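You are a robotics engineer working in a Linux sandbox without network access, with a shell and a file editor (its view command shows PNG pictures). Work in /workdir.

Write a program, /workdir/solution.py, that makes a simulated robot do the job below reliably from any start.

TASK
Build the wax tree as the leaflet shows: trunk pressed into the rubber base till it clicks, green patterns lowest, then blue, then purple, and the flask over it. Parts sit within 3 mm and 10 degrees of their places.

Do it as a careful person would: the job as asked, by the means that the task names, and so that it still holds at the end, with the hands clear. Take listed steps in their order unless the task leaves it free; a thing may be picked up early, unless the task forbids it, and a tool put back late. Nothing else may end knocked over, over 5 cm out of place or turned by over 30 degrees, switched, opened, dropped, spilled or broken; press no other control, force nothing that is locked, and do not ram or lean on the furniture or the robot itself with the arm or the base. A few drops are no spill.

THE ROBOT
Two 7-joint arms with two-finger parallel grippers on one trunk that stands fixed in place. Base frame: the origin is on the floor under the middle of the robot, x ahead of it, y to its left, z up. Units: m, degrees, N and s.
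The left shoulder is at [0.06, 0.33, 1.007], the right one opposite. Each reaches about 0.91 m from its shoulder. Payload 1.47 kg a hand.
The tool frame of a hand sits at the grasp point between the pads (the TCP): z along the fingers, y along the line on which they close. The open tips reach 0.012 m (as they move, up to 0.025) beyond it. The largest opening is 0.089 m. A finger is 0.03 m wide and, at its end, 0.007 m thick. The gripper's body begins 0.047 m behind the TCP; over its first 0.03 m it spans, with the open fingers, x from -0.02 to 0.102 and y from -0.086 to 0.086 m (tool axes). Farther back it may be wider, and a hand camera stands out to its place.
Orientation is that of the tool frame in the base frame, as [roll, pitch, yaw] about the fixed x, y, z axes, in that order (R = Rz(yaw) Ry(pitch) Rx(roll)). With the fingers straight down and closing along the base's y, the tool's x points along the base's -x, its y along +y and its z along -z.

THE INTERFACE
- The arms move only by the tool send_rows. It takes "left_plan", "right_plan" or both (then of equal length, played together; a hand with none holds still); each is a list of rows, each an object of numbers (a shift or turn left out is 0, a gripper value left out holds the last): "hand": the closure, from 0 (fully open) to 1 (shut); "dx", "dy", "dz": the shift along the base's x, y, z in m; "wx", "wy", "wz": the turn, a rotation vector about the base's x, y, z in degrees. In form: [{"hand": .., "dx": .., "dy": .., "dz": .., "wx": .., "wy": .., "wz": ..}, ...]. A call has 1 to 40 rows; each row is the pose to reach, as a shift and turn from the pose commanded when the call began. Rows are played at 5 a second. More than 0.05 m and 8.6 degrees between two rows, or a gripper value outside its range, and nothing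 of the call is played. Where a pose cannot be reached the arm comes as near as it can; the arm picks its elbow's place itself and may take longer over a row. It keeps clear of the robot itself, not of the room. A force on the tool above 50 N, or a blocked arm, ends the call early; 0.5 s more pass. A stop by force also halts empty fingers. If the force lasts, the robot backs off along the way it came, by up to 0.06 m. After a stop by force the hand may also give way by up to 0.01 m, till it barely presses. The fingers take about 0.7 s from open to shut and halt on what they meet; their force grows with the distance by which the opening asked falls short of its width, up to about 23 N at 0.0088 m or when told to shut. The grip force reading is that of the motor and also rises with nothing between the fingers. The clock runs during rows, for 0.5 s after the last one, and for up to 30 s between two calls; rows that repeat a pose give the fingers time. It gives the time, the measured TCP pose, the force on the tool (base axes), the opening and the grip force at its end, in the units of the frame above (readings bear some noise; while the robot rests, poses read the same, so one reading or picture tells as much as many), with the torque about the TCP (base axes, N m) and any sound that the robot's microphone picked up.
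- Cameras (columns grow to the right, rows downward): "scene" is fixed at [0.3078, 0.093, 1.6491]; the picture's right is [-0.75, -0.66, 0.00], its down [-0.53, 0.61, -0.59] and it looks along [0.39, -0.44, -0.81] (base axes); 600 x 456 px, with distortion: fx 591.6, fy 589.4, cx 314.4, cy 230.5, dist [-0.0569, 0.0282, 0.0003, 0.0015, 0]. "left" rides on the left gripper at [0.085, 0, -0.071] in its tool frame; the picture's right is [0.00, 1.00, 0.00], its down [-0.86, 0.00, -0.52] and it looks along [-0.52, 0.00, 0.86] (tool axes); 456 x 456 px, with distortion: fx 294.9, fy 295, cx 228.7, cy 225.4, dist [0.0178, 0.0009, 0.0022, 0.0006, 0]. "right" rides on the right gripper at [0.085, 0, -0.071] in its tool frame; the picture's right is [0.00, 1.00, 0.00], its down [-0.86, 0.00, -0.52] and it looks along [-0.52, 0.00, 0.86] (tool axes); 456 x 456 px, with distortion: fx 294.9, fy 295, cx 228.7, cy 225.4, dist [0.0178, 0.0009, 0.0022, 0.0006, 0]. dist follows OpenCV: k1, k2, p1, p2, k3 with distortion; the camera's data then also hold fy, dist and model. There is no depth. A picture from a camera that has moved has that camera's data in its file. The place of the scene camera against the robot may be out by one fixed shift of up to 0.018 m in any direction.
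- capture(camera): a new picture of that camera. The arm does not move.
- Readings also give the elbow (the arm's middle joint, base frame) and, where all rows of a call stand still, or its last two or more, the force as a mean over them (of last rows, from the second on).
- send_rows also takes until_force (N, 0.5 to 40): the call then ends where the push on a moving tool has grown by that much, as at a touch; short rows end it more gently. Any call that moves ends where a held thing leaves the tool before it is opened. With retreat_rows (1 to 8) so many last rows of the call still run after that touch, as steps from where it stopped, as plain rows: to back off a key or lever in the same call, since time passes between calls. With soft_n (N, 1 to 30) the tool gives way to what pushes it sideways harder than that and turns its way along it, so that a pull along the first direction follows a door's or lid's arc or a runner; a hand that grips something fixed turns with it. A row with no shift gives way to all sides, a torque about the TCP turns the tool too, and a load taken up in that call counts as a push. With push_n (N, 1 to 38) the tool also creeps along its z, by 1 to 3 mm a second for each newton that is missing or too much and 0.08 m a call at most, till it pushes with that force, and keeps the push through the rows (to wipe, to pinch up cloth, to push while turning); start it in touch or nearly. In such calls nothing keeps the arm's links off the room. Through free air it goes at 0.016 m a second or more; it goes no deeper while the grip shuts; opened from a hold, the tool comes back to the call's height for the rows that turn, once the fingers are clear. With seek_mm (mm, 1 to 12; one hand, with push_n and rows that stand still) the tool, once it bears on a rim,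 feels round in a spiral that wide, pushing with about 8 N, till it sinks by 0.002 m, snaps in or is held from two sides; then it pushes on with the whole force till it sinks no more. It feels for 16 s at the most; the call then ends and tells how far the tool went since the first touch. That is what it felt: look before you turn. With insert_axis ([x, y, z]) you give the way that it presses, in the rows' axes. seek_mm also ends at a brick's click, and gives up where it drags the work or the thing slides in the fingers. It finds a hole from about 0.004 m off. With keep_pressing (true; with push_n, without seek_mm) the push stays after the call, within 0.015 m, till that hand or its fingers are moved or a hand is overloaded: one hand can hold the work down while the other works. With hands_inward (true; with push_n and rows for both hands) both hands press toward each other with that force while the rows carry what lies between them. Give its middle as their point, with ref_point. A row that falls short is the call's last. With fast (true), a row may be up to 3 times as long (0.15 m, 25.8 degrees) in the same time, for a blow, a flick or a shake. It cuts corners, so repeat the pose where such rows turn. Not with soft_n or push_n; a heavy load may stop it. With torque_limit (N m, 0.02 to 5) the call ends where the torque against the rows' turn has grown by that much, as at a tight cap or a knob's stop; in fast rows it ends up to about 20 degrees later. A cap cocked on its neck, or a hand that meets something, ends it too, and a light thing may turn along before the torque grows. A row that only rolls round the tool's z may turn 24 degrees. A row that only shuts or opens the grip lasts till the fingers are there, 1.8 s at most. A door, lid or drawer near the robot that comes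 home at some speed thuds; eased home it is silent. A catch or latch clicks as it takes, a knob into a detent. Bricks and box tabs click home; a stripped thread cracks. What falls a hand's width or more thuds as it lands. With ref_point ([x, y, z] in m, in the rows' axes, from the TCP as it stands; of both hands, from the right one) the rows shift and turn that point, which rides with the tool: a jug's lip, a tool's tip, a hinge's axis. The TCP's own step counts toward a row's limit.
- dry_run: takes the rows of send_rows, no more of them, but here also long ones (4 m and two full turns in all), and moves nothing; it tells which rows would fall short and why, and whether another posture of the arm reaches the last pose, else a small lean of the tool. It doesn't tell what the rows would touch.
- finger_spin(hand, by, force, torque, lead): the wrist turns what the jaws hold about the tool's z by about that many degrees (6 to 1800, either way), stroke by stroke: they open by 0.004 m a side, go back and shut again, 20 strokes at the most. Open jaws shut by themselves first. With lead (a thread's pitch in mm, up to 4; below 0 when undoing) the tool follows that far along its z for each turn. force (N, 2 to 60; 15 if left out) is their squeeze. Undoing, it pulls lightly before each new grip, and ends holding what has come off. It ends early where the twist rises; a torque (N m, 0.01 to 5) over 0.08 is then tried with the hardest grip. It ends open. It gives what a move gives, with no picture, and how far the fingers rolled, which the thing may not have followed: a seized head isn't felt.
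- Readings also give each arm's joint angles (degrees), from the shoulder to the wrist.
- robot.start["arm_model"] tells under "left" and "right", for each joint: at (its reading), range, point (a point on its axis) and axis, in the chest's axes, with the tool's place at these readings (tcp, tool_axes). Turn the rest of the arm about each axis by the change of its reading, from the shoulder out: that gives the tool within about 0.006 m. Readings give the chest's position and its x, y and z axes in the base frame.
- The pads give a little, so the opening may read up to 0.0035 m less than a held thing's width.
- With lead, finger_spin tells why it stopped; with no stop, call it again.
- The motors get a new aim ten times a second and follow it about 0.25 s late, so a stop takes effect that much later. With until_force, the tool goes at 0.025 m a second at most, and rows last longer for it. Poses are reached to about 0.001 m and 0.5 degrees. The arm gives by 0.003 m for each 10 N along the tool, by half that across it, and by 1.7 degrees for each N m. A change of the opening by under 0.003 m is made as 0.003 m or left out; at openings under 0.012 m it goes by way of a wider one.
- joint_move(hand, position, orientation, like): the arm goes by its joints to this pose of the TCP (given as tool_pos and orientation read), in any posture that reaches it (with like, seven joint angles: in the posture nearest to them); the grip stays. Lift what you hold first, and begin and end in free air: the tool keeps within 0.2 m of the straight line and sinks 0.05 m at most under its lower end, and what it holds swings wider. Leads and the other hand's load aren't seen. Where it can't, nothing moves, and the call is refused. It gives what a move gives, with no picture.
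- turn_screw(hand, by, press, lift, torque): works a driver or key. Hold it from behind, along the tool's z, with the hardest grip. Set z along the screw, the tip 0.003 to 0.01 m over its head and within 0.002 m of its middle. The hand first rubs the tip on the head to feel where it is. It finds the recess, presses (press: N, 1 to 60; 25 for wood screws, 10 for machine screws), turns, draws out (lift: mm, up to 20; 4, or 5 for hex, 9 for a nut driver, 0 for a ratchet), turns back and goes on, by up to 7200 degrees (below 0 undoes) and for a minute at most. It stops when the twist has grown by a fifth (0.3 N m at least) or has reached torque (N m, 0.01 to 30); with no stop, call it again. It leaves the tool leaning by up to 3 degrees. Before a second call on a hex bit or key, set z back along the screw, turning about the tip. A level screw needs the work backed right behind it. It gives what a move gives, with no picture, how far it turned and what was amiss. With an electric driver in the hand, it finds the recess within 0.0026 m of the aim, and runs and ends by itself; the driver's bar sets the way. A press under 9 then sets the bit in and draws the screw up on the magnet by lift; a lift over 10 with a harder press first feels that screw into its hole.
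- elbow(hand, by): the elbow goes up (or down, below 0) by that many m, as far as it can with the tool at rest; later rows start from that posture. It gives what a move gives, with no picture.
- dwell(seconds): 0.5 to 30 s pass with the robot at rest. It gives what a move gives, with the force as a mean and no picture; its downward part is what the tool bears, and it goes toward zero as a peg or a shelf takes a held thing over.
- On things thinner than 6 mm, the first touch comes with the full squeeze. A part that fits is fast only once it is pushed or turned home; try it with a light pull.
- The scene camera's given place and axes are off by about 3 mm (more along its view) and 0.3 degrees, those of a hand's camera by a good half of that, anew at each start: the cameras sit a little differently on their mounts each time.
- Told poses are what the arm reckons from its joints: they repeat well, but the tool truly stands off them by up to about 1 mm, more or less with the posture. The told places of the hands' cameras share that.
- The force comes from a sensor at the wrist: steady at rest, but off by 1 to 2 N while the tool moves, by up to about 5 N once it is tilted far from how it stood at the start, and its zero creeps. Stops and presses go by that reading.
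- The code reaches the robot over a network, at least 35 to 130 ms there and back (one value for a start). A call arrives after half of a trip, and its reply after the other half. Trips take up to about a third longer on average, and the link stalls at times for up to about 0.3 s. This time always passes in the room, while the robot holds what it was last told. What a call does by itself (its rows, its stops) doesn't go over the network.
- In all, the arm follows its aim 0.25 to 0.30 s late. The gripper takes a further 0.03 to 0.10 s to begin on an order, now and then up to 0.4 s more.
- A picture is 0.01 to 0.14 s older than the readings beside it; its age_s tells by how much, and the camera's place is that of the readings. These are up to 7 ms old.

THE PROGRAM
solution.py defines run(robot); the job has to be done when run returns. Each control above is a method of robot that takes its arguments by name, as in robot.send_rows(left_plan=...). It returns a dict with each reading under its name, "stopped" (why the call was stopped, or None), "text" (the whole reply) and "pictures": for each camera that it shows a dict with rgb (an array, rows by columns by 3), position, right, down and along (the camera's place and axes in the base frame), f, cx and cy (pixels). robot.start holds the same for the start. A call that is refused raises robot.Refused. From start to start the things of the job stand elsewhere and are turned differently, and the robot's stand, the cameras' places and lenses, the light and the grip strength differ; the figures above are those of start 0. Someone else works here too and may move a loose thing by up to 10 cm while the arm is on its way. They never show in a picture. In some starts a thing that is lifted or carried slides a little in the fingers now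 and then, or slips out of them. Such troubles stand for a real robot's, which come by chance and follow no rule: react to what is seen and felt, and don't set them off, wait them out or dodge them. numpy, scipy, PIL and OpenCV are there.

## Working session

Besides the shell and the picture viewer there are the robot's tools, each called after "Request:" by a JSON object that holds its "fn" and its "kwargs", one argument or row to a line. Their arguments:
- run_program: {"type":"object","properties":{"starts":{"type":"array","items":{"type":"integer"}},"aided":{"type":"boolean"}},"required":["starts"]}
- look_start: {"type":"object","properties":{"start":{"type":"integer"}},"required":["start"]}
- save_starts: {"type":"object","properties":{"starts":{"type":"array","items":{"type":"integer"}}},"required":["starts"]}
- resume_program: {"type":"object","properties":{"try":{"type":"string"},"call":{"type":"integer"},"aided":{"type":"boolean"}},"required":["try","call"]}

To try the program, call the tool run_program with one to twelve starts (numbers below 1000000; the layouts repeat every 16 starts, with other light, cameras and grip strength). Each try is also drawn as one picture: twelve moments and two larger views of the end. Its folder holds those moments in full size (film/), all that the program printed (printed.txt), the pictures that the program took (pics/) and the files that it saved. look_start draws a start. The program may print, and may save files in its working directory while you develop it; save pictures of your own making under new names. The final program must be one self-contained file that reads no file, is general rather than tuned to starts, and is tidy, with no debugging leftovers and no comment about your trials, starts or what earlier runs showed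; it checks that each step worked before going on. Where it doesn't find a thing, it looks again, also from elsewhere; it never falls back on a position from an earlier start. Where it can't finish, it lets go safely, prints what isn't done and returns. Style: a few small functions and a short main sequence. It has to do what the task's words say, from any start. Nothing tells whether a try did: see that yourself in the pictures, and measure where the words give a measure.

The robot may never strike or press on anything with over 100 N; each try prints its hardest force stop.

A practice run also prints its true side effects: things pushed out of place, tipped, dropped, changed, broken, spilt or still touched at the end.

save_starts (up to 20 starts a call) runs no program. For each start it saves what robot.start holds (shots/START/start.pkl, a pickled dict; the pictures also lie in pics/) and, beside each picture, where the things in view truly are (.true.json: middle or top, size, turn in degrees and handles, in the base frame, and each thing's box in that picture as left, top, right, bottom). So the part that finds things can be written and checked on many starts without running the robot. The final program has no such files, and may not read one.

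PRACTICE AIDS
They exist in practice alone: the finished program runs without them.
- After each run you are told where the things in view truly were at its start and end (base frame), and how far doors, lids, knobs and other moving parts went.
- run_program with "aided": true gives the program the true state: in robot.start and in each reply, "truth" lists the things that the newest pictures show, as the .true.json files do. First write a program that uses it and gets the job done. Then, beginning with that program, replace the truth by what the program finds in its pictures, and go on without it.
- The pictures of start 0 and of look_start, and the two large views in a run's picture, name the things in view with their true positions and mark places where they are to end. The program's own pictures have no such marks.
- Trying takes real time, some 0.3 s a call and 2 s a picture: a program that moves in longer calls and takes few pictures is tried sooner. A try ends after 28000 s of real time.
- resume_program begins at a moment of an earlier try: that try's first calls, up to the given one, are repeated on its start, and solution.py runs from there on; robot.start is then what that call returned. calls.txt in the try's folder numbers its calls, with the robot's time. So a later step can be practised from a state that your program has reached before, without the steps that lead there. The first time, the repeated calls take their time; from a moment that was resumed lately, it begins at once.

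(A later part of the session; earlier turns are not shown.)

```bash
cd /workdir/dev; cat p2.py
```

```text
# ---------------------------------------------------------------- the arm

SHOULDER = np.array([0.06, -0.33])
TABLE, CLEARANCE, SURVEY_HEIGHT = 0.74, 0.185, 0.38


class Setback(Exception):
    """A step did not work out."""


def rows_for(way, spin, step):
    count = int(np.clip(np.ceil(max(norm(way) / step, norm(spin) / 8)), 1, 38))
    return [dict(zip(("dx", "dy", "dz", "wx", "wy", "wz"), (np.r_[way, spin] * min(i / count, 1)).tolist()))
            for i in range(1, count + 2)]


class Arm:
    """The right arm and its camera; `aim` is the pose last commanded and `tool` the one last measured."""

    def __init__(self, robot):
        self.robot = robot
        self.note(robot.start)
        self.aim = self.tool
        self.mount = inv(self.tool) @ camera_pose(robot.start["pictures"]["right"])

    def note(self, reply):
        self.tool = shift(*reply["right_tool_pos"])
        self.tool[:3, :3] = Rotation.from_euler("xyz", reply["right_orientation"], degrees=True).as_matrix()
        self.opening, self.force = reply["right_gripper_width"], np.array(reply["right_force"])
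        self.heard = reply.get("heard") or ""
        return reply["stopped"]

    def look(self):
        picture = self.robot.capture(camera="right")["pictures"]["right"]
        return View(picture, self.tool @ self.mount, self.tool, self.opening)

    def calibrate(self):
        """Corrects the camera's mount by where the open fingers show in its picture."""
        view = self.look()
        view.clear[:] = 1
        fingers, score = fit(view, FINGERS, self.tool, [2, 2, 2, 0, 0, 0], (16, 10, 6, 3, 2))
        if score < 0.7:
            raise Setback("the fingers can't be made out")
        self.mount = inv(fingers) @ self.tool @ self.mount

    def grip(self, opening):
        self.note(self.robot.send_rows(right_plan=[{"hand": max(1 - opening / 0.0895, 0)}] * 3))

    def move(self, goal, step=0.04, **stop):
        """Goes straight to a pose, never turning the wrist through its stop; tells whether it was halted."""
        swing = bearing(goal[:, 0]) - bearing(self.aim[:, 0])
        start, way = self.aim, place(goal) - place(self.aim)
        if abs(swing) > 150:
            halfway = shift(*(place(start) + way / 2)) @ turn(z=swing / 2) @ shift(*-place(start)) @ start
            return self.move(halfway, step, **stop) or self.move(goal, step, **stop)
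        spin = turn_of(goal @ inv(start))
        halted = self.note(self.robot.send_rows(right_plan=rows_for(way, spin, step), **stop))
        fell_short = norm(place(self.tool) - place(goal)) > 0.002 + norm(self.force) * 0.0004
        self.aim = self.tool if halted or fell_short else goal
        if halted and stop:
            self.aim = shift(*way * ((place(self.tool) - place(start)) @ way / (way @ way))) @ start
        return bool(halted)

    def rise(self, height=CLEARANCE):
        if self.aim[2, 3] < TABLE + height - 0.002:
            self.move(at_height(self.aim, TABLE + height))

    def travel(self, goal, height=CLEARANCE):
        """Goes to a pose by way of a height at which nothing stands."""
        self.rise(height)
        if goal[2, 3] < TABLE + height:
            self.move(at_height(goal, TABLE + height))
        self.move(goal, 0.025)

    def survey(self, x, y):
        """Takes a relaxed posture from which the camera looks down on the table."""
        self.rise(SURVEY_HEIGHT - 0.12)
        goal = tool_at((x, y, TABLE + SURVEY_HEIGHT), 0, 35)
        angles = Rotation.from_matrix(goal[:3, :3]).as_euler("xyz", degrees=True)
        halted = self.note(self.robot.joint_move(hand="right", position=place(goal).tolist(),
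                                                 orientation=angles.tolist(), like=[0, 0, 0, 100, 0, 45, 0]))
        self.aim = self.tool if halted else goal


def at_height(pose, z):
    return shift(z=z - pose[2, 3]) @ pose


def heading(pose):
    """The direction in which the arm reaches out to a pose."""
    return bearing(place(pose)[:2] - SHOULDER)


def spare_reach(tool):
    """By how much the arm could stretch beyond a pose of the tool."""
    wrist = apply(tool, UP * -0.247) - (*SHOULDER, 1.007)
    return 0.65 - np.hypot(wrist @ tool[:3, 2], norm(np.cross(wrist, tool[:3, 2])) - 0.076)


# ---------------------------------------------------------------- handling

# How a held part goes into its seat: the height from which it is aimed, the height at which it enters,
# the force that counts as a touch, how far it may lie off in the hand, and the height at which it is held.
Joint = namedtuple("Joint", "standoff depth force slack pivot")
PEG = Joint(0.035, PEG_DEPTH, 4, [3, 0.7, 3, 1, 5, 4], 0.1)
STALK = Joint(0.030, STEM_DEPTH, 3, [3, 0.7, 0.3, 1.5, 2.5, 1], RING_HEIGHT)
SKIRT = Joint(0.130, BASE_RIM - BASE_FLOOR, 5, [3, 3, 2, 2, 2, 0], FLASK_HEIGHT)
NUDGES = np.array([(0, 0), (0, 0), (0, 1), (0, -1), (1, 0), (-1, 0), (1, 1), (-1, -1), (1, -1), (-1, 1)]) * MM


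class Part:
    """A thing of the job: its model, the height of its foot, the mark that shows it from afar, and its pose."""

    def __init__(self, name, model, foot, mark, slack, side):
        self.name, self.model, self.foot, self.mark, self.slack, self.side = name, model, foot, mark, slack, side
        self.pose = self.in_hand = None

    def find(self, arm, allowed=lambda spot: True):
        tone, height, inner, outer = self.mark
        for x, y in product((0.62, 0.54), sorted((-0.2, -0.4, -0.6), key=lambda y: abs(y - self.side))):
            arm.survey(x, y)
            view = arm.look()
            for spot in filter(allowed, view.spots(tone, self.foot + height, inner, outer)[:, :2]):
                guesses = [shift(*spot, self.foot) @ turn(z=yaw) for yaw in range(0, 180, 22)]
                pose, score = best_fit(view, self.model, guesses, [8, 8, 0, 0, 0, 30], reaches=(6, 4, 2, 2))
                if score > 0.7:
                    self.pose, self.side = pose, y
                    return
        raise Setback(f"no {self.name} can be found")

    def track(self, view):
        """Follows the part in a new picture; tells whether it is still there."""
        pose, score = fit(view, self.model, upright(self.pose), self.slack, (14, 10, 6, 3, 2), self.mark[1])
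        if score > 0.45:
            self.pose = pose
        return score > 0.45


def take(arm, part, grip_for, opening, hover=0.03):
    arm.grip(opening)
    arm.travel(shift(z=hover) @ grip_for(part.pose))
    if not part.track(arm.look()):
        raise Setback(f"the {part.name} has moved")
    goal = grip_for(part.pose)
    arm.move(shift(z=hover - 0.008) @ goal)
    if arm.move(goal, 0.004, until_force=6):
        raise Setback(f"the hand met something at the {part.name}")
    arm.grip(0)
    if arm.opening < 0.004:
        raise Setback(f"the fingers missed the {part.name}")
    part.in_hand = inv(arm.tool) @ part.pose


def held_pose(arm, view, part, joint):
    pose, score = fit(view, part.model, arm.tool @ part.in_hand, joint.slack, (20, 14, 10, 6, 3, 2), joint.pivot)
    if score < 0.45 or arm.opening < 0.004:
        raise Setback(f"the {part.name} slipped")
    return pose


def insert(arm, part, joint, host, seat):
    """Brings the held part over its seat, a pose in the host's frame, and pushes it in along its axis."""
    def tool_for(height, nudge=(0, 0)):
        return host.pose @ seat @ shift(*nudge, height) @ inv(held)

    held, farther = part.in_hand, 0.0
    arm.travel(tool_for(joint.standoff), 0.14 + norm(place(held)))
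    for nudge in NUDGES:
        view = arm.look()
        pose = held_pose(arm, view, part, joint)
        if not host.track(view):
            raise Setback(f"the {host.name} has moved")
        sight = place(pose) - place(view.camera)
        held = inv(arm.tool) @ shift(*sight * farther) @ pose
        arm.move(tool_for(joint.standoff - 0.005, nudge))
        if not arm.move(tool_for(joint.depth + 0.005, nudge), 0.005, until_force=joint.force):
            arm.move(tool_for(-0.004, nudge), MM, until_force=joint.force)
        height = (inv(host.pose @ seat) @ arm.tool @ held)[2, 3]
        probe(arm, part, host, seat, held, nudge, farther)
        if height < joint.depth * 0.45:
            return
        farther += np.clip(joint.depth - 0.0005 - height, -0.003, 0.003) / (sight @ pose[:3, 2])
        arm.move(tool_for(joint.standoff, nudge), 0.008)
    raise Setback(f"the {part.name} won't go in")


def nearest_turn(pose, period, yaw):
    """The pose turned about its own axis by whole periods, so that it heads nearest to a yaw."""
    return pose @ turn(z=wrap(bearing(pose[:, 0]), period, yaw) - bearing(pose[:, 0]))


def top_grip(pose, period, yaw):
    return tool_at(apply(pose, UP * (TRUNK_HEIGHT + 0.012)), wrap(bearing(pose[:, 0]), period, yaw))


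def let_go(arm, gap=0.007):
    arm.grip(arm.opening + gap)
    arm.move(arm.aim @ shift(z=-0.03), 0.006)


# ---------------------------------------------------------------- the job

def set_trunk(arm):
    base = Part("base", BASE, TABLE, ("black", BASE_RIM, 53, 63), [5, 5, 3, 0, 0, 1], -0.4)
    base.find(arm)
    arm.travel(tool_at(place(base.pose) + UP * 0.1, 0))
    view = arm.look()
    if not base.track(view):
        raise Setback("the base has moved")
    guesses = [base.pose @ turn(z=yaw) for yaw in (0, 30, 60)]
    base.pose, score = best_fit(view, HOLE, guesses, [0.5, 0.5, 0, 0, 0, 90], reaches=(3, 3, 2, 2, 2))
    base.model = BASE + HOLE
    trunk = Part("trunk", TRUNK, base.pose[2, 3] + 0.007, ("red", 0.058, 4, 28), [5, 5, 2, 2, 2, 8], -0.6)
    trunk.find(arm)
    take(arm, trunk, lambda pose: top_grip(pose, 90, 0), 0.035)
    base.pose = nearest_turn(base.pose, 90, bearing(trunk.pose[:, 0]))
    seat = shift(z=PEG_FLOOR)
    arm.move(shift(z=0.02) @ arm.aim, 0.004)
    insert(arm, trunk, PEG, base, seat)
    for _ in range(25):
        if "snap" in arm.heard or arm.force[2] > 40:
            break
        arm.move(shift(z=-0.0015) @ arm.aim)
    if "snap" not in arm.heard:
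        raise Setback("the trunk didn't click")
    arm.move(at_height(arm.aim, arm.tool[2, 3]))
    let_go(arm, 0.02)
    tree = Part("tree", TREE, base.pose[2, 3] + PEG_FLOOR, ("black", BASE_RIM - PEG_FLOOR, 53, 63), [4, 4, 2, 0.4, 0.4, 6], -0.4)
    tree.pose = base.pose @ seat
    return tree


def empty_sockets(arm, tree, tier):
    arm.travel(tool_at(place(tree.pose) + (-0.03, 0, 0.175), 0, 25))
    arm.grip(0.09)
    view = arm.look()
    if not tree.track(view):
        tree.find(arm)
        raise Setback("the tree has moved")
    rings = np.array([apply(tree.pose @ socket(tier, k), [(x * MM, 0, 0.029) for x in range(-6, 7)]) for k in range(4)])
    return [k for k in range(4) if sample(view.tone(TIERS[tier]), view.project(rings))[k].mean() < 0.4]


def approach_yaw(tree, tier, k):
    """The yaw of the hand that fills a socket, counted from the arm's heading."""
    return wrap(bearing(-(tree.pose @ socket(tier, k))[:, 2]) - heading(tree.pose))


def turn_tree(arm, tree, angle, k=0, period=90):
    take(arm, tree, lambda pose: top_grip(pose @ turn(z=45 + 90 * k), period, -angle / 2), 0.025)
    arm.move(shift(z=0.004) @ arm.aim, 0.002)
    outward = place(arm.aim)[:2] - SHOULDER
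    spot = SHOULDER + outward * min(1, 0.655 / norm(outward))
    arm.move(tool_at((*spot, arm.aim[2, 3]), bearing(arm.aim[:, 0]) + angle))
    arm.move(shift(z=-0.008) @ arm.aim, MM, until_force=3)
    tree.pose = upright(arm.tool @ tree.in_hand)
    let_go(arm, 0.012)


def present_socket(arm, tree, tier, empty):
    """Chooses an empty socket, and turns the tree if the hand can't get at it."""
    yaws = {k: approach_yaw(tree, tier, k) for k in empty}
    first = min(empty, key=lambda k: ((k - 1) % 4 in empty, abs(wrap(yaws[k] + 70))))
    if tier < 2:
        handy = [k for k in empty if -85 < yaws[k] < 30]
        if handy:
            return handy[0]
        turn_tree(arm, tree, wrap(-68 - yaws[first]))
    elif len(empty) == 4:
        return max((k for k in empty if abs(yaws[k]) < 91), key=lambda k: abs(yaws[k]))
    elif len(empty) == 3 and abs(yaws[first] + 90) > 6:
        turn_tree(arm, tree, wrap(-90 - yaws[first]), first - 1, 180)
    return first


def pattern_grip(pose, side, lean):
    yaw = wrap(bearing(pose[:, 0]), 180, side)
    return tool_at(apply(pose, UP * RING_HEIGHT), yaw, lean) @ shift(-0.003, 0, -0.021)


def choose_grip(pose, tree):
    """The yaw and lean of a grip on a pattern that is within reach and keeps the camera off the tree."""
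    def merit(choice):
        tool = shift(z=0.03) @ pattern_grip(pose, *choice)
        body = apply(tool, [(x, 0, -0.07) for x in (0, 0.04, 0.08)])
        room = norm((body - place(tree.pose))[:, :2], axis=1).min() - 0.1
        return min(spare_reach(tool), room, 0.01)

    yaw = wrap(bearing(pose[:, 0]), 180, 70)
    return max(product((yaw, wrap(yaw + 180)), (-10, 0, -20)), key=merit)


def set_pattern(arm, tree, tier, k):
    colour = TIERS[tier]
    foot = tree.foot - PEG_FLOOR + BOARD_FLOOR
    pattern = Part(f"{colour} pattern", PLANTED[colour], foot, (colour, RING_HEIGHT, 2, 17), [5, 5, 0, 1, 1, 10], -0.2)
    pattern.find(arm, lambda spot: norm(spot - SHOULDER) < 0.79 and norm(spot - place(tree.pose)[:2]) > 0.075)
    yaw, lean = choose_grip(pattern.pose, tree)
    take(arm, pattern, lambda pose: pattern_grip(pose, yaw, lean), 0.025)
    centre = apply(pattern.in_hand, UP * RING_HEIGHT) * [1, 0, 1]
    pattern.in_hand = shift(*centre) @ turn(y=180 - lean) @ shift(z=-RING_HEIGHT)
    pattern.model = PATTERN[colour]
    arm.move(shift(z=0.016) @ arm.aim, 0.004)
    insert(arm, pattern, STALK, tree, socket(tier, k))
    let_go(arm)


def fill_tier(arm, tree, tier):
    for _ in range(6):
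        empty = empty_sockets(arm, tree, tier)
        if not empty:
            return
        set_pattern(arm, tree, tier, present_socket(arm, tree, tier, empty))
    raise Setback(f"the {TIERS[tier]} patterns don't stay in")


def rim_grip(pose):
    yaw = heading(pose) - 10
    return tool_at(place(pose) + apply(turn(z=yaw), (0, 0.049, FLASK_HEIGHT - 0.017)), yaw, 40) @ shift(z=-0.014)


def set_flask(arm, tree):
    flask = Part("flask", FLASK_RIM, tree.foot - PEG_FLOOR, ("steel", FLASK_HEIGHT, 45, 54), [5, 5, 2, 0, 0, 0], -0.6)
    flask.find(arm, lambda spot: norm(spot - place(tree.pose)[:2]) > 0.1)
    take(arm, flask, rim_grip, 0.04, 0.06)
    flask.model = FLASK
    arm.move(shift(z=0.02) @ arm.aim, 0.004)
    flask.in_hand = inv(arm.tool) @ held_pose(arm, arm.look(), flask, SKIRT)
    yaw = wrap(bearing(tree.pose[:, 0]), 90, -35) + bearing((arm.tool @ flask.in_hand)[:, 0]) - bearing(arm.tool[:, 0])
    insert(arm, flask, SKIRT, tree, shift(z=BASE_FLOOR - PEG_FLOOR) @ turn(z=yaw - bearing(tree.pose[:, 0])))
    arm.grip(arm.opening + 0.012)
    arm.move(shift(z=0.06) @ arm.aim, 0.008)
    arm.grip(0.09)
    arm.travel(tool_at(place(tree.pose) + (-0.03, 0, 0.22), 0, 25))
    view = arm.look()
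    fit(view, FLASK_RIM, tree.pose @ shift(z=BASE_FLOOR - PEG_FLOOR), [5, 5, 10, 3, 3, 0], pivot=FLASK_HEIGHT)


def persist(step, arm, *details):
    for _ in range(3):
        try:
            return step(arm, *details)
        except Setback as setback:
            print(setback)
            if 0.004 < arm.opening < 0.014:
                raise
            arm.rise()
    raise Setback("no way")


def run(robot):
    arm = Arm(robot)
    robot.send_rows(left_plan=rows_for(np.subtract((0.36, 0.36, 1.1), robot.start["left_tool_pos"]), np.zeros(3), 0.04))
    arm.survey(0.74, -0.3)
    arm.calibrate()
    tree = persist(set_trunk, arm)
    for tier in range(3):
        persist(fill_tier, arm, tree, tier)
    persist(set_flask, arm, tree)
```

```bash
cd /workdir/dev; cat dbg.py; cat dv.py; cat show.py; ls ../runs | tail -30; ls ../runs/011_start0 | head -30
```

```text
# ================= debug tail (development builds only)
import pickle, time, traceback
np.set_printoptions(precision=2, suppress=True, linewidth=200)
_LOG = []; _V = []; _N = [0]
def six(T): return np.r_[place(T) * 1000, turn_of(T)]
def log(*a): _LOG.append(f'c{_N[0]} ' + ' '.join(str(x) for x in a))
class _R:
    def __init__(s, r): s.r = r; s.start = r.start; s.Refused = r.Refused; s.last = None
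    def __getattr__(s, n):
        def f(**k):
            _N[0] += 1; r = s.last = getattr(s.r, n)(**k)
            if r.get('stopped') or r.get('heard'): log('  !', n, (r.get('stopped') or '')[:90], r.get('heard'))
            return r
        return f
_look = Arm.look
def look(s):
    v = _look(s); r = s.robot.last; v.id = len(_V)
    _V.append(dict(picture=r['pictures']['right'], tool=s.tool, aim=s.aim, mount=s.mount, opening=s.opening, truth=r.get('truth'), fits=[], call=_N[0]))
    return v
Arm.look = look
_move = Arm.move
def move(s, goal, *a, **k):
    h = _move(s, goal, *a, **k)
    log('  mv', (place(goal) * 1000).round(1), 'yaw', round(bearing(goal[:, 0])), k or '', 'HALT' if h else '', 'err', six(inv(s.aim) @ s.tool), 'f', s.force, 'w', s.opening, np.round(s.robot.last['right_joint angles']).astype(int))
    return h
Arm.move = move
_fit = fit
def fit(view, model, guess, slack, *a, **k):
    pose, q = _fit(view, model, guess, slack, *a, **k)
    if hasattr(view, 'id') and not _Q: _note(view, model, guess, pose, q)
    return pose, q
_Q = []
def _note(view, model, guess, pose, q):
    _V[view.id]['fits'].append(([tuple(m) for m in model], guess, pose, q))
    log('fit v%d' % view.id, '+'.join(m.tone for m in model), 'q %.2f' % q, 'at', (place(pose) * 1000).round(1), 'yaw %.1f tilt %.1f' % (bearing(pose[:, 0]), tilt(pose)), 'd', six(inv(guess) @ pose))
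_best = best_fit
def best_fit(view, model, guesses, slack, **k):
    _Q.append(1); guesses = list(guesses); pose, q = _best(view, model, guesses, slack, **k); _Q.pop()
    if hasattr(view, 'id'): _note(view, model, guesses[0], pose, q)
    return pose, q
def probe(arm, part, host, seat, held, nudge, farther):
    log('PUSH', part.name.split()[0], 'nudge', nudge * 1000, 'felt', six(inv(host.pose @ seat) @ arm.tool @ held)[:3].round(1), 'farther %.3f' % farther, 'hand', six(inv(part.in_hand) @ held).round(1))
_print = print
def print(*a): log('PRINT', *a); _print(f'c{_N[0]}', *a)
_run = run
def run(robot):
    t0 = time.time()
    try: _run(_R(robot))
    except Exception as e: log('EXC', traceback.format_exc()); print('EXC', repr(e))
    print('calls', _N[0], 'pics', len(_V), 'real s', round(time.time() - t0))
    open('log.txt', 'w').write('\n'.join(_LOG) + '\n')
    for v in _V: v['picture'] = dict(v['picture'], rgb=cv2.imencode('.png', v['picture']['rgb'])[1])
    for i in range(0, len(_V), 10): pickle.dump(_V[i:i + 10], open(f'views{i // 10:02d}.pkl', 'wb'))
import pickle,json,glob,sys
sys.path.insert(0,'/workdir/dev')
from p1 import *
np.set_printoptions(precision=2,suppress=True,linewidth=170)
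def tool_of(r,side='right'):
    T=shift(*r[side+'_tool_pos']); T[:3,:3]=Rotation.from_euler('xyz',r[side+'_orientation'],degrees=True).as_matrix(); return T
MOUNT=shift(.085,0,-.071); _a=np.radians(31.1); MOUNT[:3,:3]=np.c_[[0,1,0],[-np.cos(_a),0,-np.sin(_a)],[-np.sin(_a),0,np.cos(_a)]]
def mk(p,w=.089,fix=np.eye(4)):
    tool=camera_pose(p)@inv(MOUNT); return View(p,tool@fix@MOUNT,tool,w)
def ld(f,w=.089,fix=np.eye(4)):
    return mk(pickle.load(open('/workdir/runs/'+f+'.pkl','rb'))['pictures']['right'],w,fix)
def draw(v,items,sc=3,crop=None,size=None):
    a=cv2.resize((255*(np.clip(v.rgb[:,:,::-1],0,255)/255)**.7).astype(np.uint8),None,fx=sc,fy=sc,interpolation=cv2.INTER_CUBIC); al=[]
    for model,pose in items:
        for sh in model:
            P,N,E,s=v.edges(sh,pose,2); px=v.project(apply(pose,P)); al.append(px)
            for p,e,k in zip(px,E,s):
                cv2.circle(a,tuple(((p+.5)*sc-.5).round().astype(int).tolist()),1,(0,255,255) if k>.5 and norm(p-e)<1 else (255,255,0),-1)
    if size:
        al=np.vstack(al); c=np.clip((al.min(0)+al.max(0))/2 if len(al) else np.array([228,228]),size/2,456-size/2).astype(int); crop=(c[0]-size//2,c[1]-size//2,c[0]+size//2,c[1]+size//2)
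    if crop: a=a[crop[1]*sc:crop[3]*sc,crop[0]*sc:crop[2]*sc]
    return a
def grid(ims,cols,out='/workdir/v/m.png'):
    H=max(a.shape[0] for a in ims); W=max(a.shape[1] for a in ims)
    ims=[cv2.copyMakeBorder(a,0,H-a.shape[0],0,W-a.shape[1],0) for a in ims]
    while len(ims)%cols: ims.append(ims[0]*0)
    cv2.imwrite(out,np.vstack([np.hstack(ims[i:i+cols]) for i in range(0,len(ims),cols)]))
def six(T): return np.r_[place(T)*1000,turn_of(T)]
LAY={int(k):v for k,v in json.load(open('/workdir/dev/layouts.json')).items()}
def tru(s,n): return [shift(*t['centre'][:2],t['foot_top_z'][0])@turn(z=t['yaw']) for t in LAY[s%16] if n in t['name']]
_C={}
def rec(run,i):
    f=f'/workdir/runs/{run}/views{i//10:02d}.pkl'
    if f not in _C: _C[f]=pickle.load(open(f,'rb'))
    return _C[f][i%10]
def recs(run):
    return [r for f in sorted(glob.glob(f'/workdir/runs/{run}/views*.pkl')) for r in pickle.load(open(f,'rb'))]
def vw(r):
    return View(dict(r['picture'],rgb=cv2.imdecode(r['picture']['rgb'],1)),r['tool']@r['mount'],r['tool'],r['opening'])
NAMES={'green':'band','blue':'signet','purple':'bezel'}; HALF={'green':.017,'blue':.0185,'purple':.01975}
def things(r,n):
    T=r['truth'] or []; T=T['things'] if isinstance(T,dict) else T
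    return [t for t in T if n in t['name']]
# show.py run cols scale size ids... ; id may be N, N:cx,cy, or -N... 'r' suffix = raw
from dv import *
run,cols,sc,size=sys.argv[1],int(sys.argv[2]),int(sys.argv[3]),int(sys.argv[4]); ims=[]
for a in sys.argv[5:]:
    if '_' in a: run=a; continue
    raw='r' in a; a=a.replace('r',''); c=(228,228) if size>300 else (228,222)
    if ':' in a: a,c=a.split(':'); c=list(map(int,c.split(',')))
    r=rec(run,int(a)); v=vw(r); items=[] if raw else [([Shape(*m) for m in M],T) for M,g,T,q in r['fits']]
    im=draw(v,items,sc,(c[0]-size//2,c[1]-size//2,c[0]+size//2,c[1]+size//2)).copy(); cv2.putText(im,run[4:]+' v'+a,(5,18),0,.6,(0,0,255),2); ims.append(im)
grid(ims,cols)
002_start0
003_start0
004_start0
005_start0
006_start0
007_start0
008_start1
008_start12
008_start13
008_start4
008_start7
008_start8
010_start1
010_start4
010_start7
011_start0
011_start10
011_start11
011_start12
011_start13
011_start14
011_start2
011_start3
011_start5
011_start6
011_start8
011_start9
calls.txt
film
film.png
log.txt
pics
printed.txt
solution.py
views00.pkl
views01.pkl
views02.pkl
views03.pkl
views04.pkl
views05.pkl
views06.pkl
views07.pkl
```

```bash
cd /workdir/runs; for d in 011_start*; do echo "== $d"; grep -E "PRINT|EXC|PUSH" $d/log.txt | awk '{ if ($2=="PUSH") printf "%s:%s ", $1, $3; else print "\n" $0 }' | cut -c1-400; echo; grep '!' $d/log.txt | grep -v -i "touch\|push on" | cut -c1-200; done
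```

```text
== 011_start0
c26:trunk c62:green c99:green c104:green c109:green c133:green c171:green c199:blue c236:blue c241:blue c278:blue c301:blue c306:blue c311:blue c338:purple 
c372 PRINT the purple pattern slipped
c395:purple c419:purple 
c436 PRINT the purple pattern has moved

c453 PRINT the purple pattern has moved

c454 EXC Traceback (most recent call last):

c454 PRINT EXC Setback('no way')

c454 PRINT calls 454 pics 77 real s 772

c26   ! send_rows stopped in row 19 (right hand): the force on the tool changed by as much as was asked; the None
c36   ! send_rows  snap
c62   ! send_rows stopped in row 18 (right hand): the force on the tool changed by as much as was asked; the None
c78   ! send_rows stopped in row 8 (right hand): the force on the tool changed by as much as was asked; the  None
c99   ! send_rows stopped in row 10 (right hand): the force on the tool changed by as much as was asked; the None
c104   ! send_rows stopped in row 8 (right hand): the force on the tool changed by as much as was asked; the  None
c109   ! send_rows stopped in row 19 (right hand): the force on the tool changed by as much as was asked; the None
c133   ! send_rows stopped in row 18 (right hand): the force on the tool changed by as much as was asked; the None
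c150   ! send_rows stopped in row 8 (right hand): the force on the tool changed by as much as was asked; the  None
c171   ! send_rows stopped in row 18 (right hand): the force on the tool changed by as much as was asked; the None
c199   ! send_rows stopped in row 20 (right hand): the force on the tool changed by as much as was asked; the None
c215   ! send_rows stopped in row 4 (right hand): the force on the tool changed by as much as was asked; the  None
c236   ! send_rows stopped in row 5 (right hand): the force on the tool changed by as much as was asked; the  None
c241   ! send_rows stopped in row 16 (right hand): the force on the tool changed by as much as was asked; the None
c257   ! send_rows stopped in row 8 (right hand): the force on the tool changed by as much as was asked; the  None
c278   ! send_rows stopped in row 18 (right hand): the force on the tool changed by as much as was asked; the None
c301   ! send_rows stopped in row 4 (right hand): the force on the tool changed by as much as was asked; the  None
c306   ! send_rows stopped in row 7 (right hand): the force on the tool changed by as much as was asked; the  None
c311   ! send_rows stopped in row 15 (right hand): the force on the tool changed by as much as was asked; the None
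c338   ! send_rows stopped in row 18 (right hand): the force on the tool changed by as much as was asked; the None
c354   ! send_rows stopped in row 8 (right hand): the force on the tool changed by as much as was asked; the  None
c369   ! send_rows stopped in row 5 (right hand): the held thing left the tool; the commanded pose is now the thud
c395   ! send_rows stopped in row 19 (right hand): the force on the tool changed by as much as was asked; the None
c419   ! send_rows stopped in row 16 (right hand): the force on the tool changed by as much as was asked; the None
== 011_start10
c26:trunk c61:green c98:green c122:green c160:green 
c184 PRINT the blue pattern slipped
c206:blue c242:blue c266:blue 
c292 PRINT the blue pattern has moved

c303 PRINT the blue pattern has moved

c304 EXC Traceback (most recent call last):

c304 PRINT EXC Setback('no way')

c304 PRINT calls 304 pics 49 real s 506

c26   ! send_rows stopped in row 22 (right hand): the force on the tool changed by as much as was asked; the None
c36   ! send_rows  snap
c61   ! send_rows stopped in row 18 (right hand): the force on the tool changed by as much as was asked; the None
c77   ! send_rows stopped in row 8 (right hand): the force on the tool changed by as much as was asked; the  None
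c98   ! send_rows stopped in row 17 (right hand): the force on the tool changed by as much as was asked; the None
c122   ! send_rows stopped in row 19 (right hand): the force on the tool changed by as much as was asked; the None
c139   ! send_rows stopped in row 9 (right hand): the force on the tool changed by as much as was asked; the  None
c160   ! send_rows stopped in row 19 (right hand): the force on the tool changed by as much as was asked; the None
c182   ! send_rows stopped in row 4 (right hand): the held thing left the tool; the commanded pose is now the thud
c206   ! send_rows stopped in row 20 (right hand): the force on the tool changed by as much as was asked; the None
c222   ! send_rows stopped in row 10 (right hand): the force on the tool changed by as much as was asked; the None
c242   ! send_rows stopped in row 19 (right hand): the force on the tool changed by as much as was asked; the None
c266   ! send_rows stopped in row 17 (right hand): the force on the tool changed by as much as was asked; the None
c283   ! send_rows stopped in row 8 (right hand): the force on the tool changed by as much as was asked; the  None
== 011_start11
c27:trunk c62:green c99:green c123:green c160:green c165:green c192:blue c228:blue c252:blue c289:blue c294:blue c299:blue c326:purple c363:purple c387:purple c412:purple c437:flask c442:flask 
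c447 PRINT calls 447 pics 71 real s 785

c27   ! send_rows stopped in row 22 (right hand): the force on the tool changed by as much as was asked; the None
c37   ! send_rows  snap
c62   ! send_rows stopped in row 18 (right hand): the force on the tool changed by as much as was asked; the None
c79   ! send_rows stopped in row 8 (right hand): the force on the tool changed by as much as was asked; the  None
c99   ! send_rows stopped in row 21 (right hand): the force on the tool changed by as much as was asked; the None
c123   ! send_rows stopped in row 19 (right hand): the force on the tool changed by as much as was asked; the None
c140   ! send_rows stopped in row 8 (right hand): the force on the tool changed by as much as was asked; the  None
c160   ! send_rows stopped in row 9 (right hand): the force on the tool changed by as much as was asked; the  None
c165   ! send_rows stopped in row 21 (right hand): the force on the tool changed by as much as was asked; the None
c192   ! send_rows stopped in row 18 (right hand): the force on the tool changed by as much as was asked; the None
c208   ! send_rows stopped in row 8 (right hand): the force on the tool changed by as much as was asked; the  None
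c228   ! send_rows stopped in row 19 (right hand): the force on the tool changed by as much as was asked; the None
c252   ! send_rows stopped in row 15 (right hand): the force on the tool changed by as much as was asked; the None
c269   ! send_rows stopped in row 8 (right hand): the force on the tool changed by as much as was asked; the  None
c289   ! send_rows stopped in row 8 (right hand): the force on the tool changed by as much as was asked; the  None
c294   ! send_rows stopped in row 5 (right hand): the force on the tool changed by as much as was asked; the  None
c299   ! send_rows stopped in row 19 (right hand): the force on the tool changed by as much as was asked; the None
c326   ! send_rows stopped in row 17 (right hand): the force on the tool changed by as much as was asked; the None
c342   ! send_rows stopped in row 8 (right hand): the force on the tool changed by as much as was asked; the  None
c363   ! send_rows stopped in row 18 (right hand): the force on the tool changed by as much as was asked; the None
c387   ! send_rows stopped in row 16 (right hand): the force on the tool changed by as much as was asked; the None
c412   ! send_rows stopped in row 19 (right hand): the force on the tool changed by as much as was asked; the None
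c437   ! send_rows stopped in row 7 (right hand): the force on the tool changed by as much as was asked; the  None
c442   ! send_rows stopped in row 20 (right hand): the force on the tool changed by as much as was asked; the None
== 011_start12
c26:trunk c61:green c98:green c122:green c162:green c189:blue c226:blue c250:blue c290:blue c317:purple c354:purple c378:purple c402:purple c427:flask 
c432 PRINT calls 432 pics 69 real s 735

c26   ! send_rows stopped in row 22 (right hand): the force on the tool changed by as much as was asked; the None
c35   ! send_rows  snap
c61   ! send_rows stopped in row 19 (right hand): the force on the tool changed by as much as was asked; the None
c77   ! send_rows stopped in row 8 (right hand): the force on the tool changed by as much as was asked; the  None
c98   ! send_rows stopped in row 20 (right hand): the force on the tool changed by as much as was asked; the None
c122   ! send_rows stopped in row 20 (right hand): the force on the tool changed by as much as was asked; the None
c139   ! send_rows stopped in row 8 (right hand): the force on the tool changed by as much as was asked; the  None
c162   ! send_rows stopped in row 19 (right hand): the force on the tool changed by as much as was asked; the None
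c189   ! send_rows stopped in row 18 (right hand): the force on the tool changed by as much as was asked; the None
c205   ! send_rows stopped in row 8 (right hand): the force on the tool changed by as much as was asked; the  None
c226   ! send_rows stopped in row 20 (right hand): the force on the tool changed by as much as was asked; the None
c250   ! send_rows stopped in row 20 (right hand): the force on the tool changed by as much as was asked; the None
c267   ! send_rows stopped in row 8 (right hand): the force on the tool changed by as much as was asked; the  None
c290   ! send_rows stopped in row 18 (right hand): the force on the tool changed by as much as was asked; the None
c317   ! send_rows stopped in row 18 (right hand): the force on the tool changed by as much as was asked; the None
c333   ! send_rows stopped in row 8 (right hand): the force on the tool changed by as much as was asked; the  None
c354   ! send_rows stopped in row 19 (right hand): the force on the tool changed by as much as was asked; the None
c378   ! send_rows stopped in row 18 (right hand): the force on the tool changed by as much as was asked; the None
c402   ! send_rows stopped in row 19 (right hand): the force on the tool changed by as much as was asked; the None
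c427   ! send_rows stopped in row 20 (right hand): the force on the tool changed by as much as was asked; the None
== 011_start13
c26:trunk c62:green c99:green c123:green c161:green c188:blue c225:blue c249:blue c287:blue c314:purple c351:purple c375:purple c399:purple c424:flask c429:flask c434:flask c439:flask 
c444 PRINT calls 444 pics 70 real s 772

c26   ! send_rows stopped in row 22 (right hand): the force on the tool changed by as much as was asked; the None
c37   ! send_rows  snap
c62   ! send_rows stopped in row 21 (right hand): the force on the tool changed by as much as was asked; the None
c78   ! send_rows stopped in row 9 (right hand): the force on the tool changed by as much as was asked; the  None
c99   ! send_rows stopped in row 19 (right hand): the force on the tool changed by as much as was asked; the None
c123   ! send_rows stopped in row 18 (right hand): the force on the tool changed by as much as was asked; the None
c140   ! send_rows stopped in row 9 (right hand): the force on the tool changed by as much as was asked; the  None
c161   ! send_rows stopped in row 18 (right hand): the force on the tool changed by as much as was asked; the None
c188   ! send_rows stopped in row 19 (right hand): the force on the tool changed by as much as was asked; the None
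c204   ! send_rows stopped in row 8 (right hand): the force on the tool changed by as much as was asked; the  None
c225   ! send_rows stopped in row 20 (right hand): the force on the tool changed by as much as was asked; the None
c249   ! send_rows stopped in row 17 (right hand): the force on the tool changed by as much as was asked; the None
c266   ! send_rows stopped in row 8 (right hand): the force on the tool changed by as much as was asked; the  None
c287   ! send_rows stopped in row 18 (right hand): the force on the tool changed by as much as was asked; the None
c314   ! send_rows stopped in row 18 (right hand): the force on the tool changed by as much as was asked; the None
c330   ! send_rows stopped in row 8 (right hand): the force on the tool changed by as much as was asked; the  None
c351   ! send_rows stopped in row 19 (right hand): the force on the tool changed by as much as was asked; the None
c375   ! send_rows stopped in row 16 (right hand): the force on the tool changed by as much as was asked; the None
c399   ! send_rows stopped in row 19 (right hand): the force on the tool changed by as much as was asked; the None
c424   ! send_rows stopped in row 10 (right hand): the force on the tool changed by as much as was asked; the None
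c429   ! send_rows stopped in row 10 (right hand): the force on the tool changed by as much as was asked; the None
c434   ! send_rows stopped in row 9 (right hand): the force on the tool changed by as much as was asked; the  None
c439   ! send_rows stopped in row 22 (right hand): the force on the tool changed by as much as was asked; the None
== 011_start14
c26:trunk c60:green c84:green c121:green c145:green c172:blue c208:blue c232:blue c269:blue c296:purple c333:purple c357:purple c381:purple c406:flask c411:flask c416:flask 
c421 PRINT calls 421 pics 68 real s 712

c26   ! send_rows stopped in row 22 (right hand): the force on the tool changed by as much as was asked; the None
c35   ! send_rows  snap
c60   ! send_rows stopped in row 20 (right hand): the force on the tool changed by as much as was asked; the None
c84   ! send_rows stopped in row 19 (right hand): the force on the tool changed by as much as was asked; the None
c101   ! send_rows stopped in row 9 (right hand): the force on the tool changed by as much as was asked; the  None
c121   ! send_rows stopped in row 20 (right hand): the force on the tool changed by as much as was asked; the None
c145   ! send_rows stopped in row 20 (right hand): the force on the tool changed by as much as was asked; the None
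c172   ! send_rows stopped in row 18 (right hand): the force on the tool changed by as much as was asked; the None
c188   ! send_rows stopped in row 8 (right hand): the force on the tool changed by as much as was asked; the  None
c208   ! send_rows stopped in row 20 (right hand): the force on the tool changed by as much as was asked; the None
c232   ! send_rows stopped in row 19 (right hand): the force on the tool changed by as much as was asked; the None
c249   ! send_rows stopped in row 9 (right hand): the force on the tool changed by as much as was asked; the  None
c269   ! send_rows stopped in row 19 (right hand): the force on the tool changed by as much as was asked; the None
c296   ! send_rows stopped in row 18 (right hand): the force on the tool changed by as much as was asked; the None
c312   ! send_rows stopped in row 8 (right hand): the force on the tool changed by as much as was asked; the  None
c333   ! send_rows stopped in row 18 (right hand): the force on the tool changed by as much as was asked; the None
< truncated lines 166-187 >
...  ! send_rows stopped in row 8 (right hand): the force on the tool changed by as much as was asked; the  None
c229   ! send_rows stopped in row 19 (right hand): the force on the tool changed by as much as was asked; the None
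c253   ! send_rows stopped in row 19 (right hand): the force on the tool changed by as much as was asked; the None
c270   ! send_rows stopped in row 8 (right hand): the force on the tool changed by as much as was asked; the  None
c290   ! send_rows stopped in row 19 (right hand): the force on the tool changed by as much as was asked; the None
c317   ! send_rows stopped in row 18 (right hand): the force on the tool changed by as much as was asked; the None
c333   ! send_rows stopped in row 9 (right hand): the force on the tool changed by as much as was asked; the  None
c354   ! send_rows stopped in row 18 (right hand): the force on the tool changed by as much as was asked; the None
c378   ! send_rows stopped in row 18 (right hand): the force on the tool changed by as much as was asked; the None
c402   ! send_rows stopped in row 17 (right hand): the force on the tool changed by as much as was asked; the None
c427   ! send_rows stopped in row 7 (right hand): the force on the tool changed by as much as was asked; the  None
c432   ! send_rows stopped in row 21 (right hand): the force on the tool changed by as much as was asked; the None
== 011_start3
c26:trunk c60:green c97:green c102:green c126:green c166:green c193:blue c198:blue c235:blue c240:blue c245:blue c269:blue c307:blue c334:purple c371:purple c395:purple c419:purple c446:flask 
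c451 PRINT calls 451 pics 73 real s 791

c26   ! send_rows stopped in row 22 (right hand): the force on the tool changed by as much as was asked; the None
c35   ! send_rows  snap
c60   ! send_rows stopped in row 21 (right hand): the force on the tool changed by as much as was asked; the None
c76   ! send_rows stopped in row 8 (right hand): the force on the tool changed by as much as was asked; the  None
c97   ! send_rows stopped in row 10 (right hand): the force on the tool changed by as much as was asked; the None
c102   ! send_rows stopped in row 20 (right hand): the force on the tool changed by as much as was asked; the None
c126   ! send_rows stopped in row 20 (right hand): the force on the tool changed by as much as was asked; the None
c143   ! send_rows stopped in row 8 (right hand): the force on the tool changed by as much as was asked; the  None
c166   ! send_rows stopped in row 19 (right hand): the force on the tool changed by as much as was asked; the None
c193   ! send_rows stopped in row 8 (right hand): the force on the tool changed by as much as was asked; the  None
c198   ! send_rows stopped in row 19 (right hand): the force on the tool changed by as much as was asked; the None
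c214   ! send_rows stopped in row 8 (right hand): the force on the tool changed by as much as was asked; the  None
c235   ! send_rows stopped in row 8 (right hand): the force on the tool changed by as much as was asked; the  None
c240   ! send_rows stopped in row 9 (right hand): the force on the tool changed by as much as was asked; the  None
c245   ! send_rows stopped in row 16 (right hand): the force on the tool changed by as much as was asked; the None
c269   ! send_rows stopped in row 19 (right hand): the force on the tool changed by as much as was asked; the None
c286   ! send_rows stopped in row 10 (right hand): the force on the tool changed by as much as was asked; the None
c307   ! send_rows stopped in row 20 (right hand): the force on the tool changed by as much as was asked; the None
c334   ! send_rows stopped in row 18 (right hand): the force on the tool changed by as much as was asked; the None
c350   ! send_rows stopped in row 8 (right hand): the force on the tool changed by as much as was asked; the  None
c371   ! send_rows stopped in row 19 (right hand): the force on the tool changed by as much as was asked; the None
c395   ! send_rows stopped in row 18 (right hand): the force on the tool changed by as much as was asked; the None
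c419   ! send_rows stopped in row 18 (right hand): the force on the tool changed by as much as was asked; the None
c446   ! send_rows stopped in row 20 (right hand): the force on the tool changed by as much as was asked; the None
== 011_start5
c26:trunk c62:green c99:green c123:green c163:green c191:blue c228:blue c252:blue c290:blue c317:purple c355:purple c379:purple c403:purple c430:flask c435:flask c440:flask c445:flask 
c450 PRINT calls 450 pics 72 real s 820

c26   ! send_rows stopped in row 22 (right hand): the force on the tool changed by as much as was asked; the None
c36   ! send_rows  snap
c62   ! send_rows stopped in row 19 (right hand): the force on the tool changed by as much as was asked; the None
c78   ! send_rows stopped in row 8 (right hand): the force on the tool changed by as much as was asked; the  None
c99   ! send_rows stopped in row 19 (right hand): the force on the tool changed by as much as was asked; the None
c123   ! send_rows stopped in row 19 (right hand): the force on the tool changed by as much as was asked; the None
c140   ! send_rows stopped in row 8 (right hand): the force on the tool changed by as much as was asked; the  None
c163   ! send_rows stopped in row 19 (right hand): the force on the tool changed by as much as was asked; the None
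c191   ! send_rows stopped in row 19 (right hand): the force on the tool changed by as much as was asked; the None
c207   ! send_rows stopped in row 8 (right hand): the force on the tool changed by as much as was asked; the  None
c228   ! send_rows stopped in row 19 (right hand): the force on the tool changed by as much as was asked; the None
c252   ! send_rows stopped in row 18 (right hand): the force on the tool changed by as much as was asked; the None
c269   ! send_rows stopped in row 9 (right hand): the force on the tool changed by as much as was asked; the  None
c290   ! send_rows stopped in row 19 (right hand): the force on the tool changed by as much as was asked; the None
c317   ! send_rows stopped in row 18 (right hand): the force on the tool changed by as much as was asked; the None
c333   ! send_rows stopped in row 9 (right hand): the force on the tool changed by as much as was asked; the  None
c355   ! send_rows stopped in row 16 (right hand): the force on the tool changed by as much as was asked; the None
c379   ! send_rows stopped in row 16 (right hand): the force on the tool changed by as much as was asked; the None
c403   ! send_rows stopped in row 19 (right hand): the force on the tool changed by as much as was asked; the None
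c430   ! send_rows stopped in row 8 (right hand): the force on the tool changed by as much as was asked; the  None
c435   ! send_rows stopped in row 19 (right hand): the force on the tool changed by as much as was asked; the None
c440   ! send_rows stopped in row 6 (right hand): the force on the tool changed by as much as was asked; the  None
c445   ! send_rows stopped in row 19 (right hand): the force on the tool changed by as much as was asked; the None
== 011_start6
c26:trunk c62:green c86:green c124:green c148:green c175:blue c212:blue c236:blue c274:blue c301:purple c338:purple c362:purple c396:purple c421:flask 
c426 PRINT calls 426 pics 66 real s 705

c26   ! send_rows stopped in row 21 (right hand): the force on the tool changed by as much as was asked; the None
c36   ! send_rows  snap
c62   ! send_rows stopped in row 20 (right hand): the force on the tool changed by as much as was asked; the None
c86   ! send_rows stopped in row 19 (right hand): the force on the tool changed by as much as was asked; the None
c103   ! send_rows stopped in row 9 (right hand): the force on the tool changed by as much as was asked; the  None
c124   ! send_rows stopped in row 20 (right hand): the force on the tool changed by as much as was asked; the None
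c148   ! send_rows stopped in row 18 (right hand): the force on the tool changed by as much as was asked; the None
c175   ! send_rows stopped in row 18 (right hand): the force on the tool changed by as much as was asked; the None
c191   ! send_rows stopped in row 8 (right hand): the force on the tool changed by as much as was asked; the  None
c212   ! send_rows stopped in row 20 (right hand): the force on the tool changed by as much as was asked; the None
c236   ! send_rows stopped in row 18 (right hand): the force on the tool changed by as much as was asked; the None
c253   ! send_rows stopped in row 8 (right hand): the force on the tool changed by as much as was asked; the  None
c274   ! send_rows stopped in row 19 (right hand): the force on the tool changed by as much as was asked; the None
c301   ! send_rows stopped in row 16 (right hand): the force on the tool changed by as much as was asked; the None
c317   ! send_rows stopped in row 9 (right hand): the force on the tool changed by as much as was asked; the  None
c338   ! send_rows stopped in row 20 (right hand): the force on the tool changed by as much as was asked; the None
c362   ! send_rows stopped in row 19 (right hand): the force on the tool changed by as much as was asked; the None
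c396   ! send_rows stopped in row 16 (right hand): the force on the tool changed by as much as was asked; the None
c421   ! send_rows stopped in row 18 (right hand): the force on the tool changed by as much as was asked; the None
== 011_start8
c27:trunk c62:green c98:green c122:green c159:green c186:blue c222:blue c246:blue c283:blue c310:purple c347:purple c371:purple c395:purple c422:flask c426:flask c430:flask c434:flask c438:flask c443:flask c448:flask 
c453 PRINT calls 453 pics 74 real s 790

c27   ! send_rows stopped in row 22 (right hand): the force on the tool changed by as much as was asked; the None
c37   ! send_rows  snap
c62   ! send_rows stopped in row 20 (right hand): the force on the tool changed by as much as was asked; the None
c78   ! send_rows stopped in row 8 (right hand): the force on the tool changed by as much as was asked; the  None
c98   ! send_rows stopped in row 21 (right hand): the force on the tool changed by as much as was asked; the None
c122   ! send_rows stopped in row 19 (right hand): the force on the tool changed by as much as was asked; the None
c139   ! send_rows stopped in row 8 (right hand): the force on the tool changed by as much as was asked; the  None
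c159   ! send_rows stopped in row 20 (right hand): the force on the tool changed by as much as was asked; the None
c186   ! send_rows stopped in row 19 (right hand): the force on the tool changed by as much as was asked; the None
c202   ! send_rows stopped in row 9 (right hand): the force on the tool changed by as much as was asked; the  None
c222   ! send_rows stopped in row 19 (right hand): the force on the tool changed by as much as was asked; the None
c246   ! send_rows stopped in row 19 (right hand): the force on the tool changed by as much as was asked; the None
c263   ! send_rows stopped in row 9 (right hand): the force on the tool changed by as much as was asked; the  None
c283   ! send_rows stopped in row 19 (right hand): the force on the tool changed by as much as was asked; the None
c310   ! send_rows stopped in row 17 (right hand): the force on the tool changed by as much as was asked; the None
c326   ! send_rows stopped in row 9 (right hand): the force on the tool changed by as much as was asked; the  None
c347   ! send_rows stopped in row 19 (right hand): the force on the tool changed by as much as was asked; the None
c371   ! send_rows stopped in row 17 (right hand): the force on the tool changed by as much as was asked; the None
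c395   ! send_rows stopped in row 19 (right hand): the force on the tool changed by as much as was asked; the None
c422   ! send_rows stopped in row 18 (right hand): the force on the tool changed by as much as was asked; the None
c426   ! send_rows stopped in row 23 (right hand): the force on the tool changed by as much as was asked; the None
c430   ! send_rows stopped in row 22 (right hand): the force on the tool changed by as much as was asked; the None
c434   ! send_rows stopped in row 22 (right hand): the force on the tool changed by as much as was asked; the None
c438   ! send_rows stopped in row 23 (right hand): the force on the tool changed by as much as was asked; the None
c443   ! send_rows stopped in row 7 (right hand): the force on the tool changed by as much as was asked; the  None
c448   ! send_rows stopped in row 19 (right hand): the force on the tool changed by as much as was asked; the None
== 011_start9
c26:trunk c60:green c97:green c121:green c159:green c186:blue c223:blue c247:blue c285:blue c312:purple c352:purple c376:purple c408:purple c433:flask 
c438 PRINT calls 438 pics 67 real s 739

c26   ! send_rows stopped in row 22 (right hand): the force on the tool changed by as much as was asked; the None
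c35   ! send_rows  snap
c60   ! send_rows stopped in row 19 (right hand): the force on the tool changed by as much as was asked; the None
c76   ! send_rows stopped in row 8 (right hand): the force on the tool changed by as much as was asked; the  None
c97   ! send_rows stopped in row 20 (right hand): the force on the tool changed by as much as was asked; the None
c121   ! send_rows stopped in row 19 (right hand): the force on the tool changed by as much as was asked; the None
c138   ! send_rows stopped in row 8 (right hand): the force on the tool changed by as much as was asked; the  None
c159   ! send_rows stopped in row 20 (right hand): the force on the tool changed by as much as was asked; the None
c186   ! send_rows stopped in row 18 (right hand): the force on the tool changed by as much as was asked; the None
c202   ! send_rows stopped in row 8 (right hand): the force on the tool changed by as much as was asked; the  None
c223   ! send_rows stopped in row 19 (right hand): the force on the tool changed by as much as was asked; the None
c247   ! send_rows stopped in row 19 (right hand): the force on the tool changed by as much as was asked; the None
c264   ! send_rows stopped in row 8 (right hand): the force on the tool changed by as much as was asked; the  None
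c285   ! send_rows stopped in row 20 (right hand): the force on the tool changed by as much as was asked; the None
c312   ! send_rows stopped in row 18 (right hand): the force on the tool changed by as much as was asked; the None
c328   ! send_rows stopped in row 8 (right hand): the force on the tool changed by as much as was asked; the  None
c352   ! send_rows stopped in row 19 (right hand): the force on the tool changed by as much as was asked; the None
c376   ! send_rows stopped in row 17 (right hand): the force on the tool changed by as much as was asked; the None
c408   ! send_rows stopped in row 19 (right hand): the force on the tool changed by as much as was asked; the None
c433   ! send_rows stopped in row 21 (right hand): the force on the tool changed by as much as was asked; the None
```

```bash
cd /workdir; cat runs/011_start0/printed.txt
```

```text
c372 the purple pattern slipped
c436 the purple pattern has moved
c453 the purple pattern has moved
c454 EXC Setback('no way')
c454 calls 454 pics 77 real s 772
```

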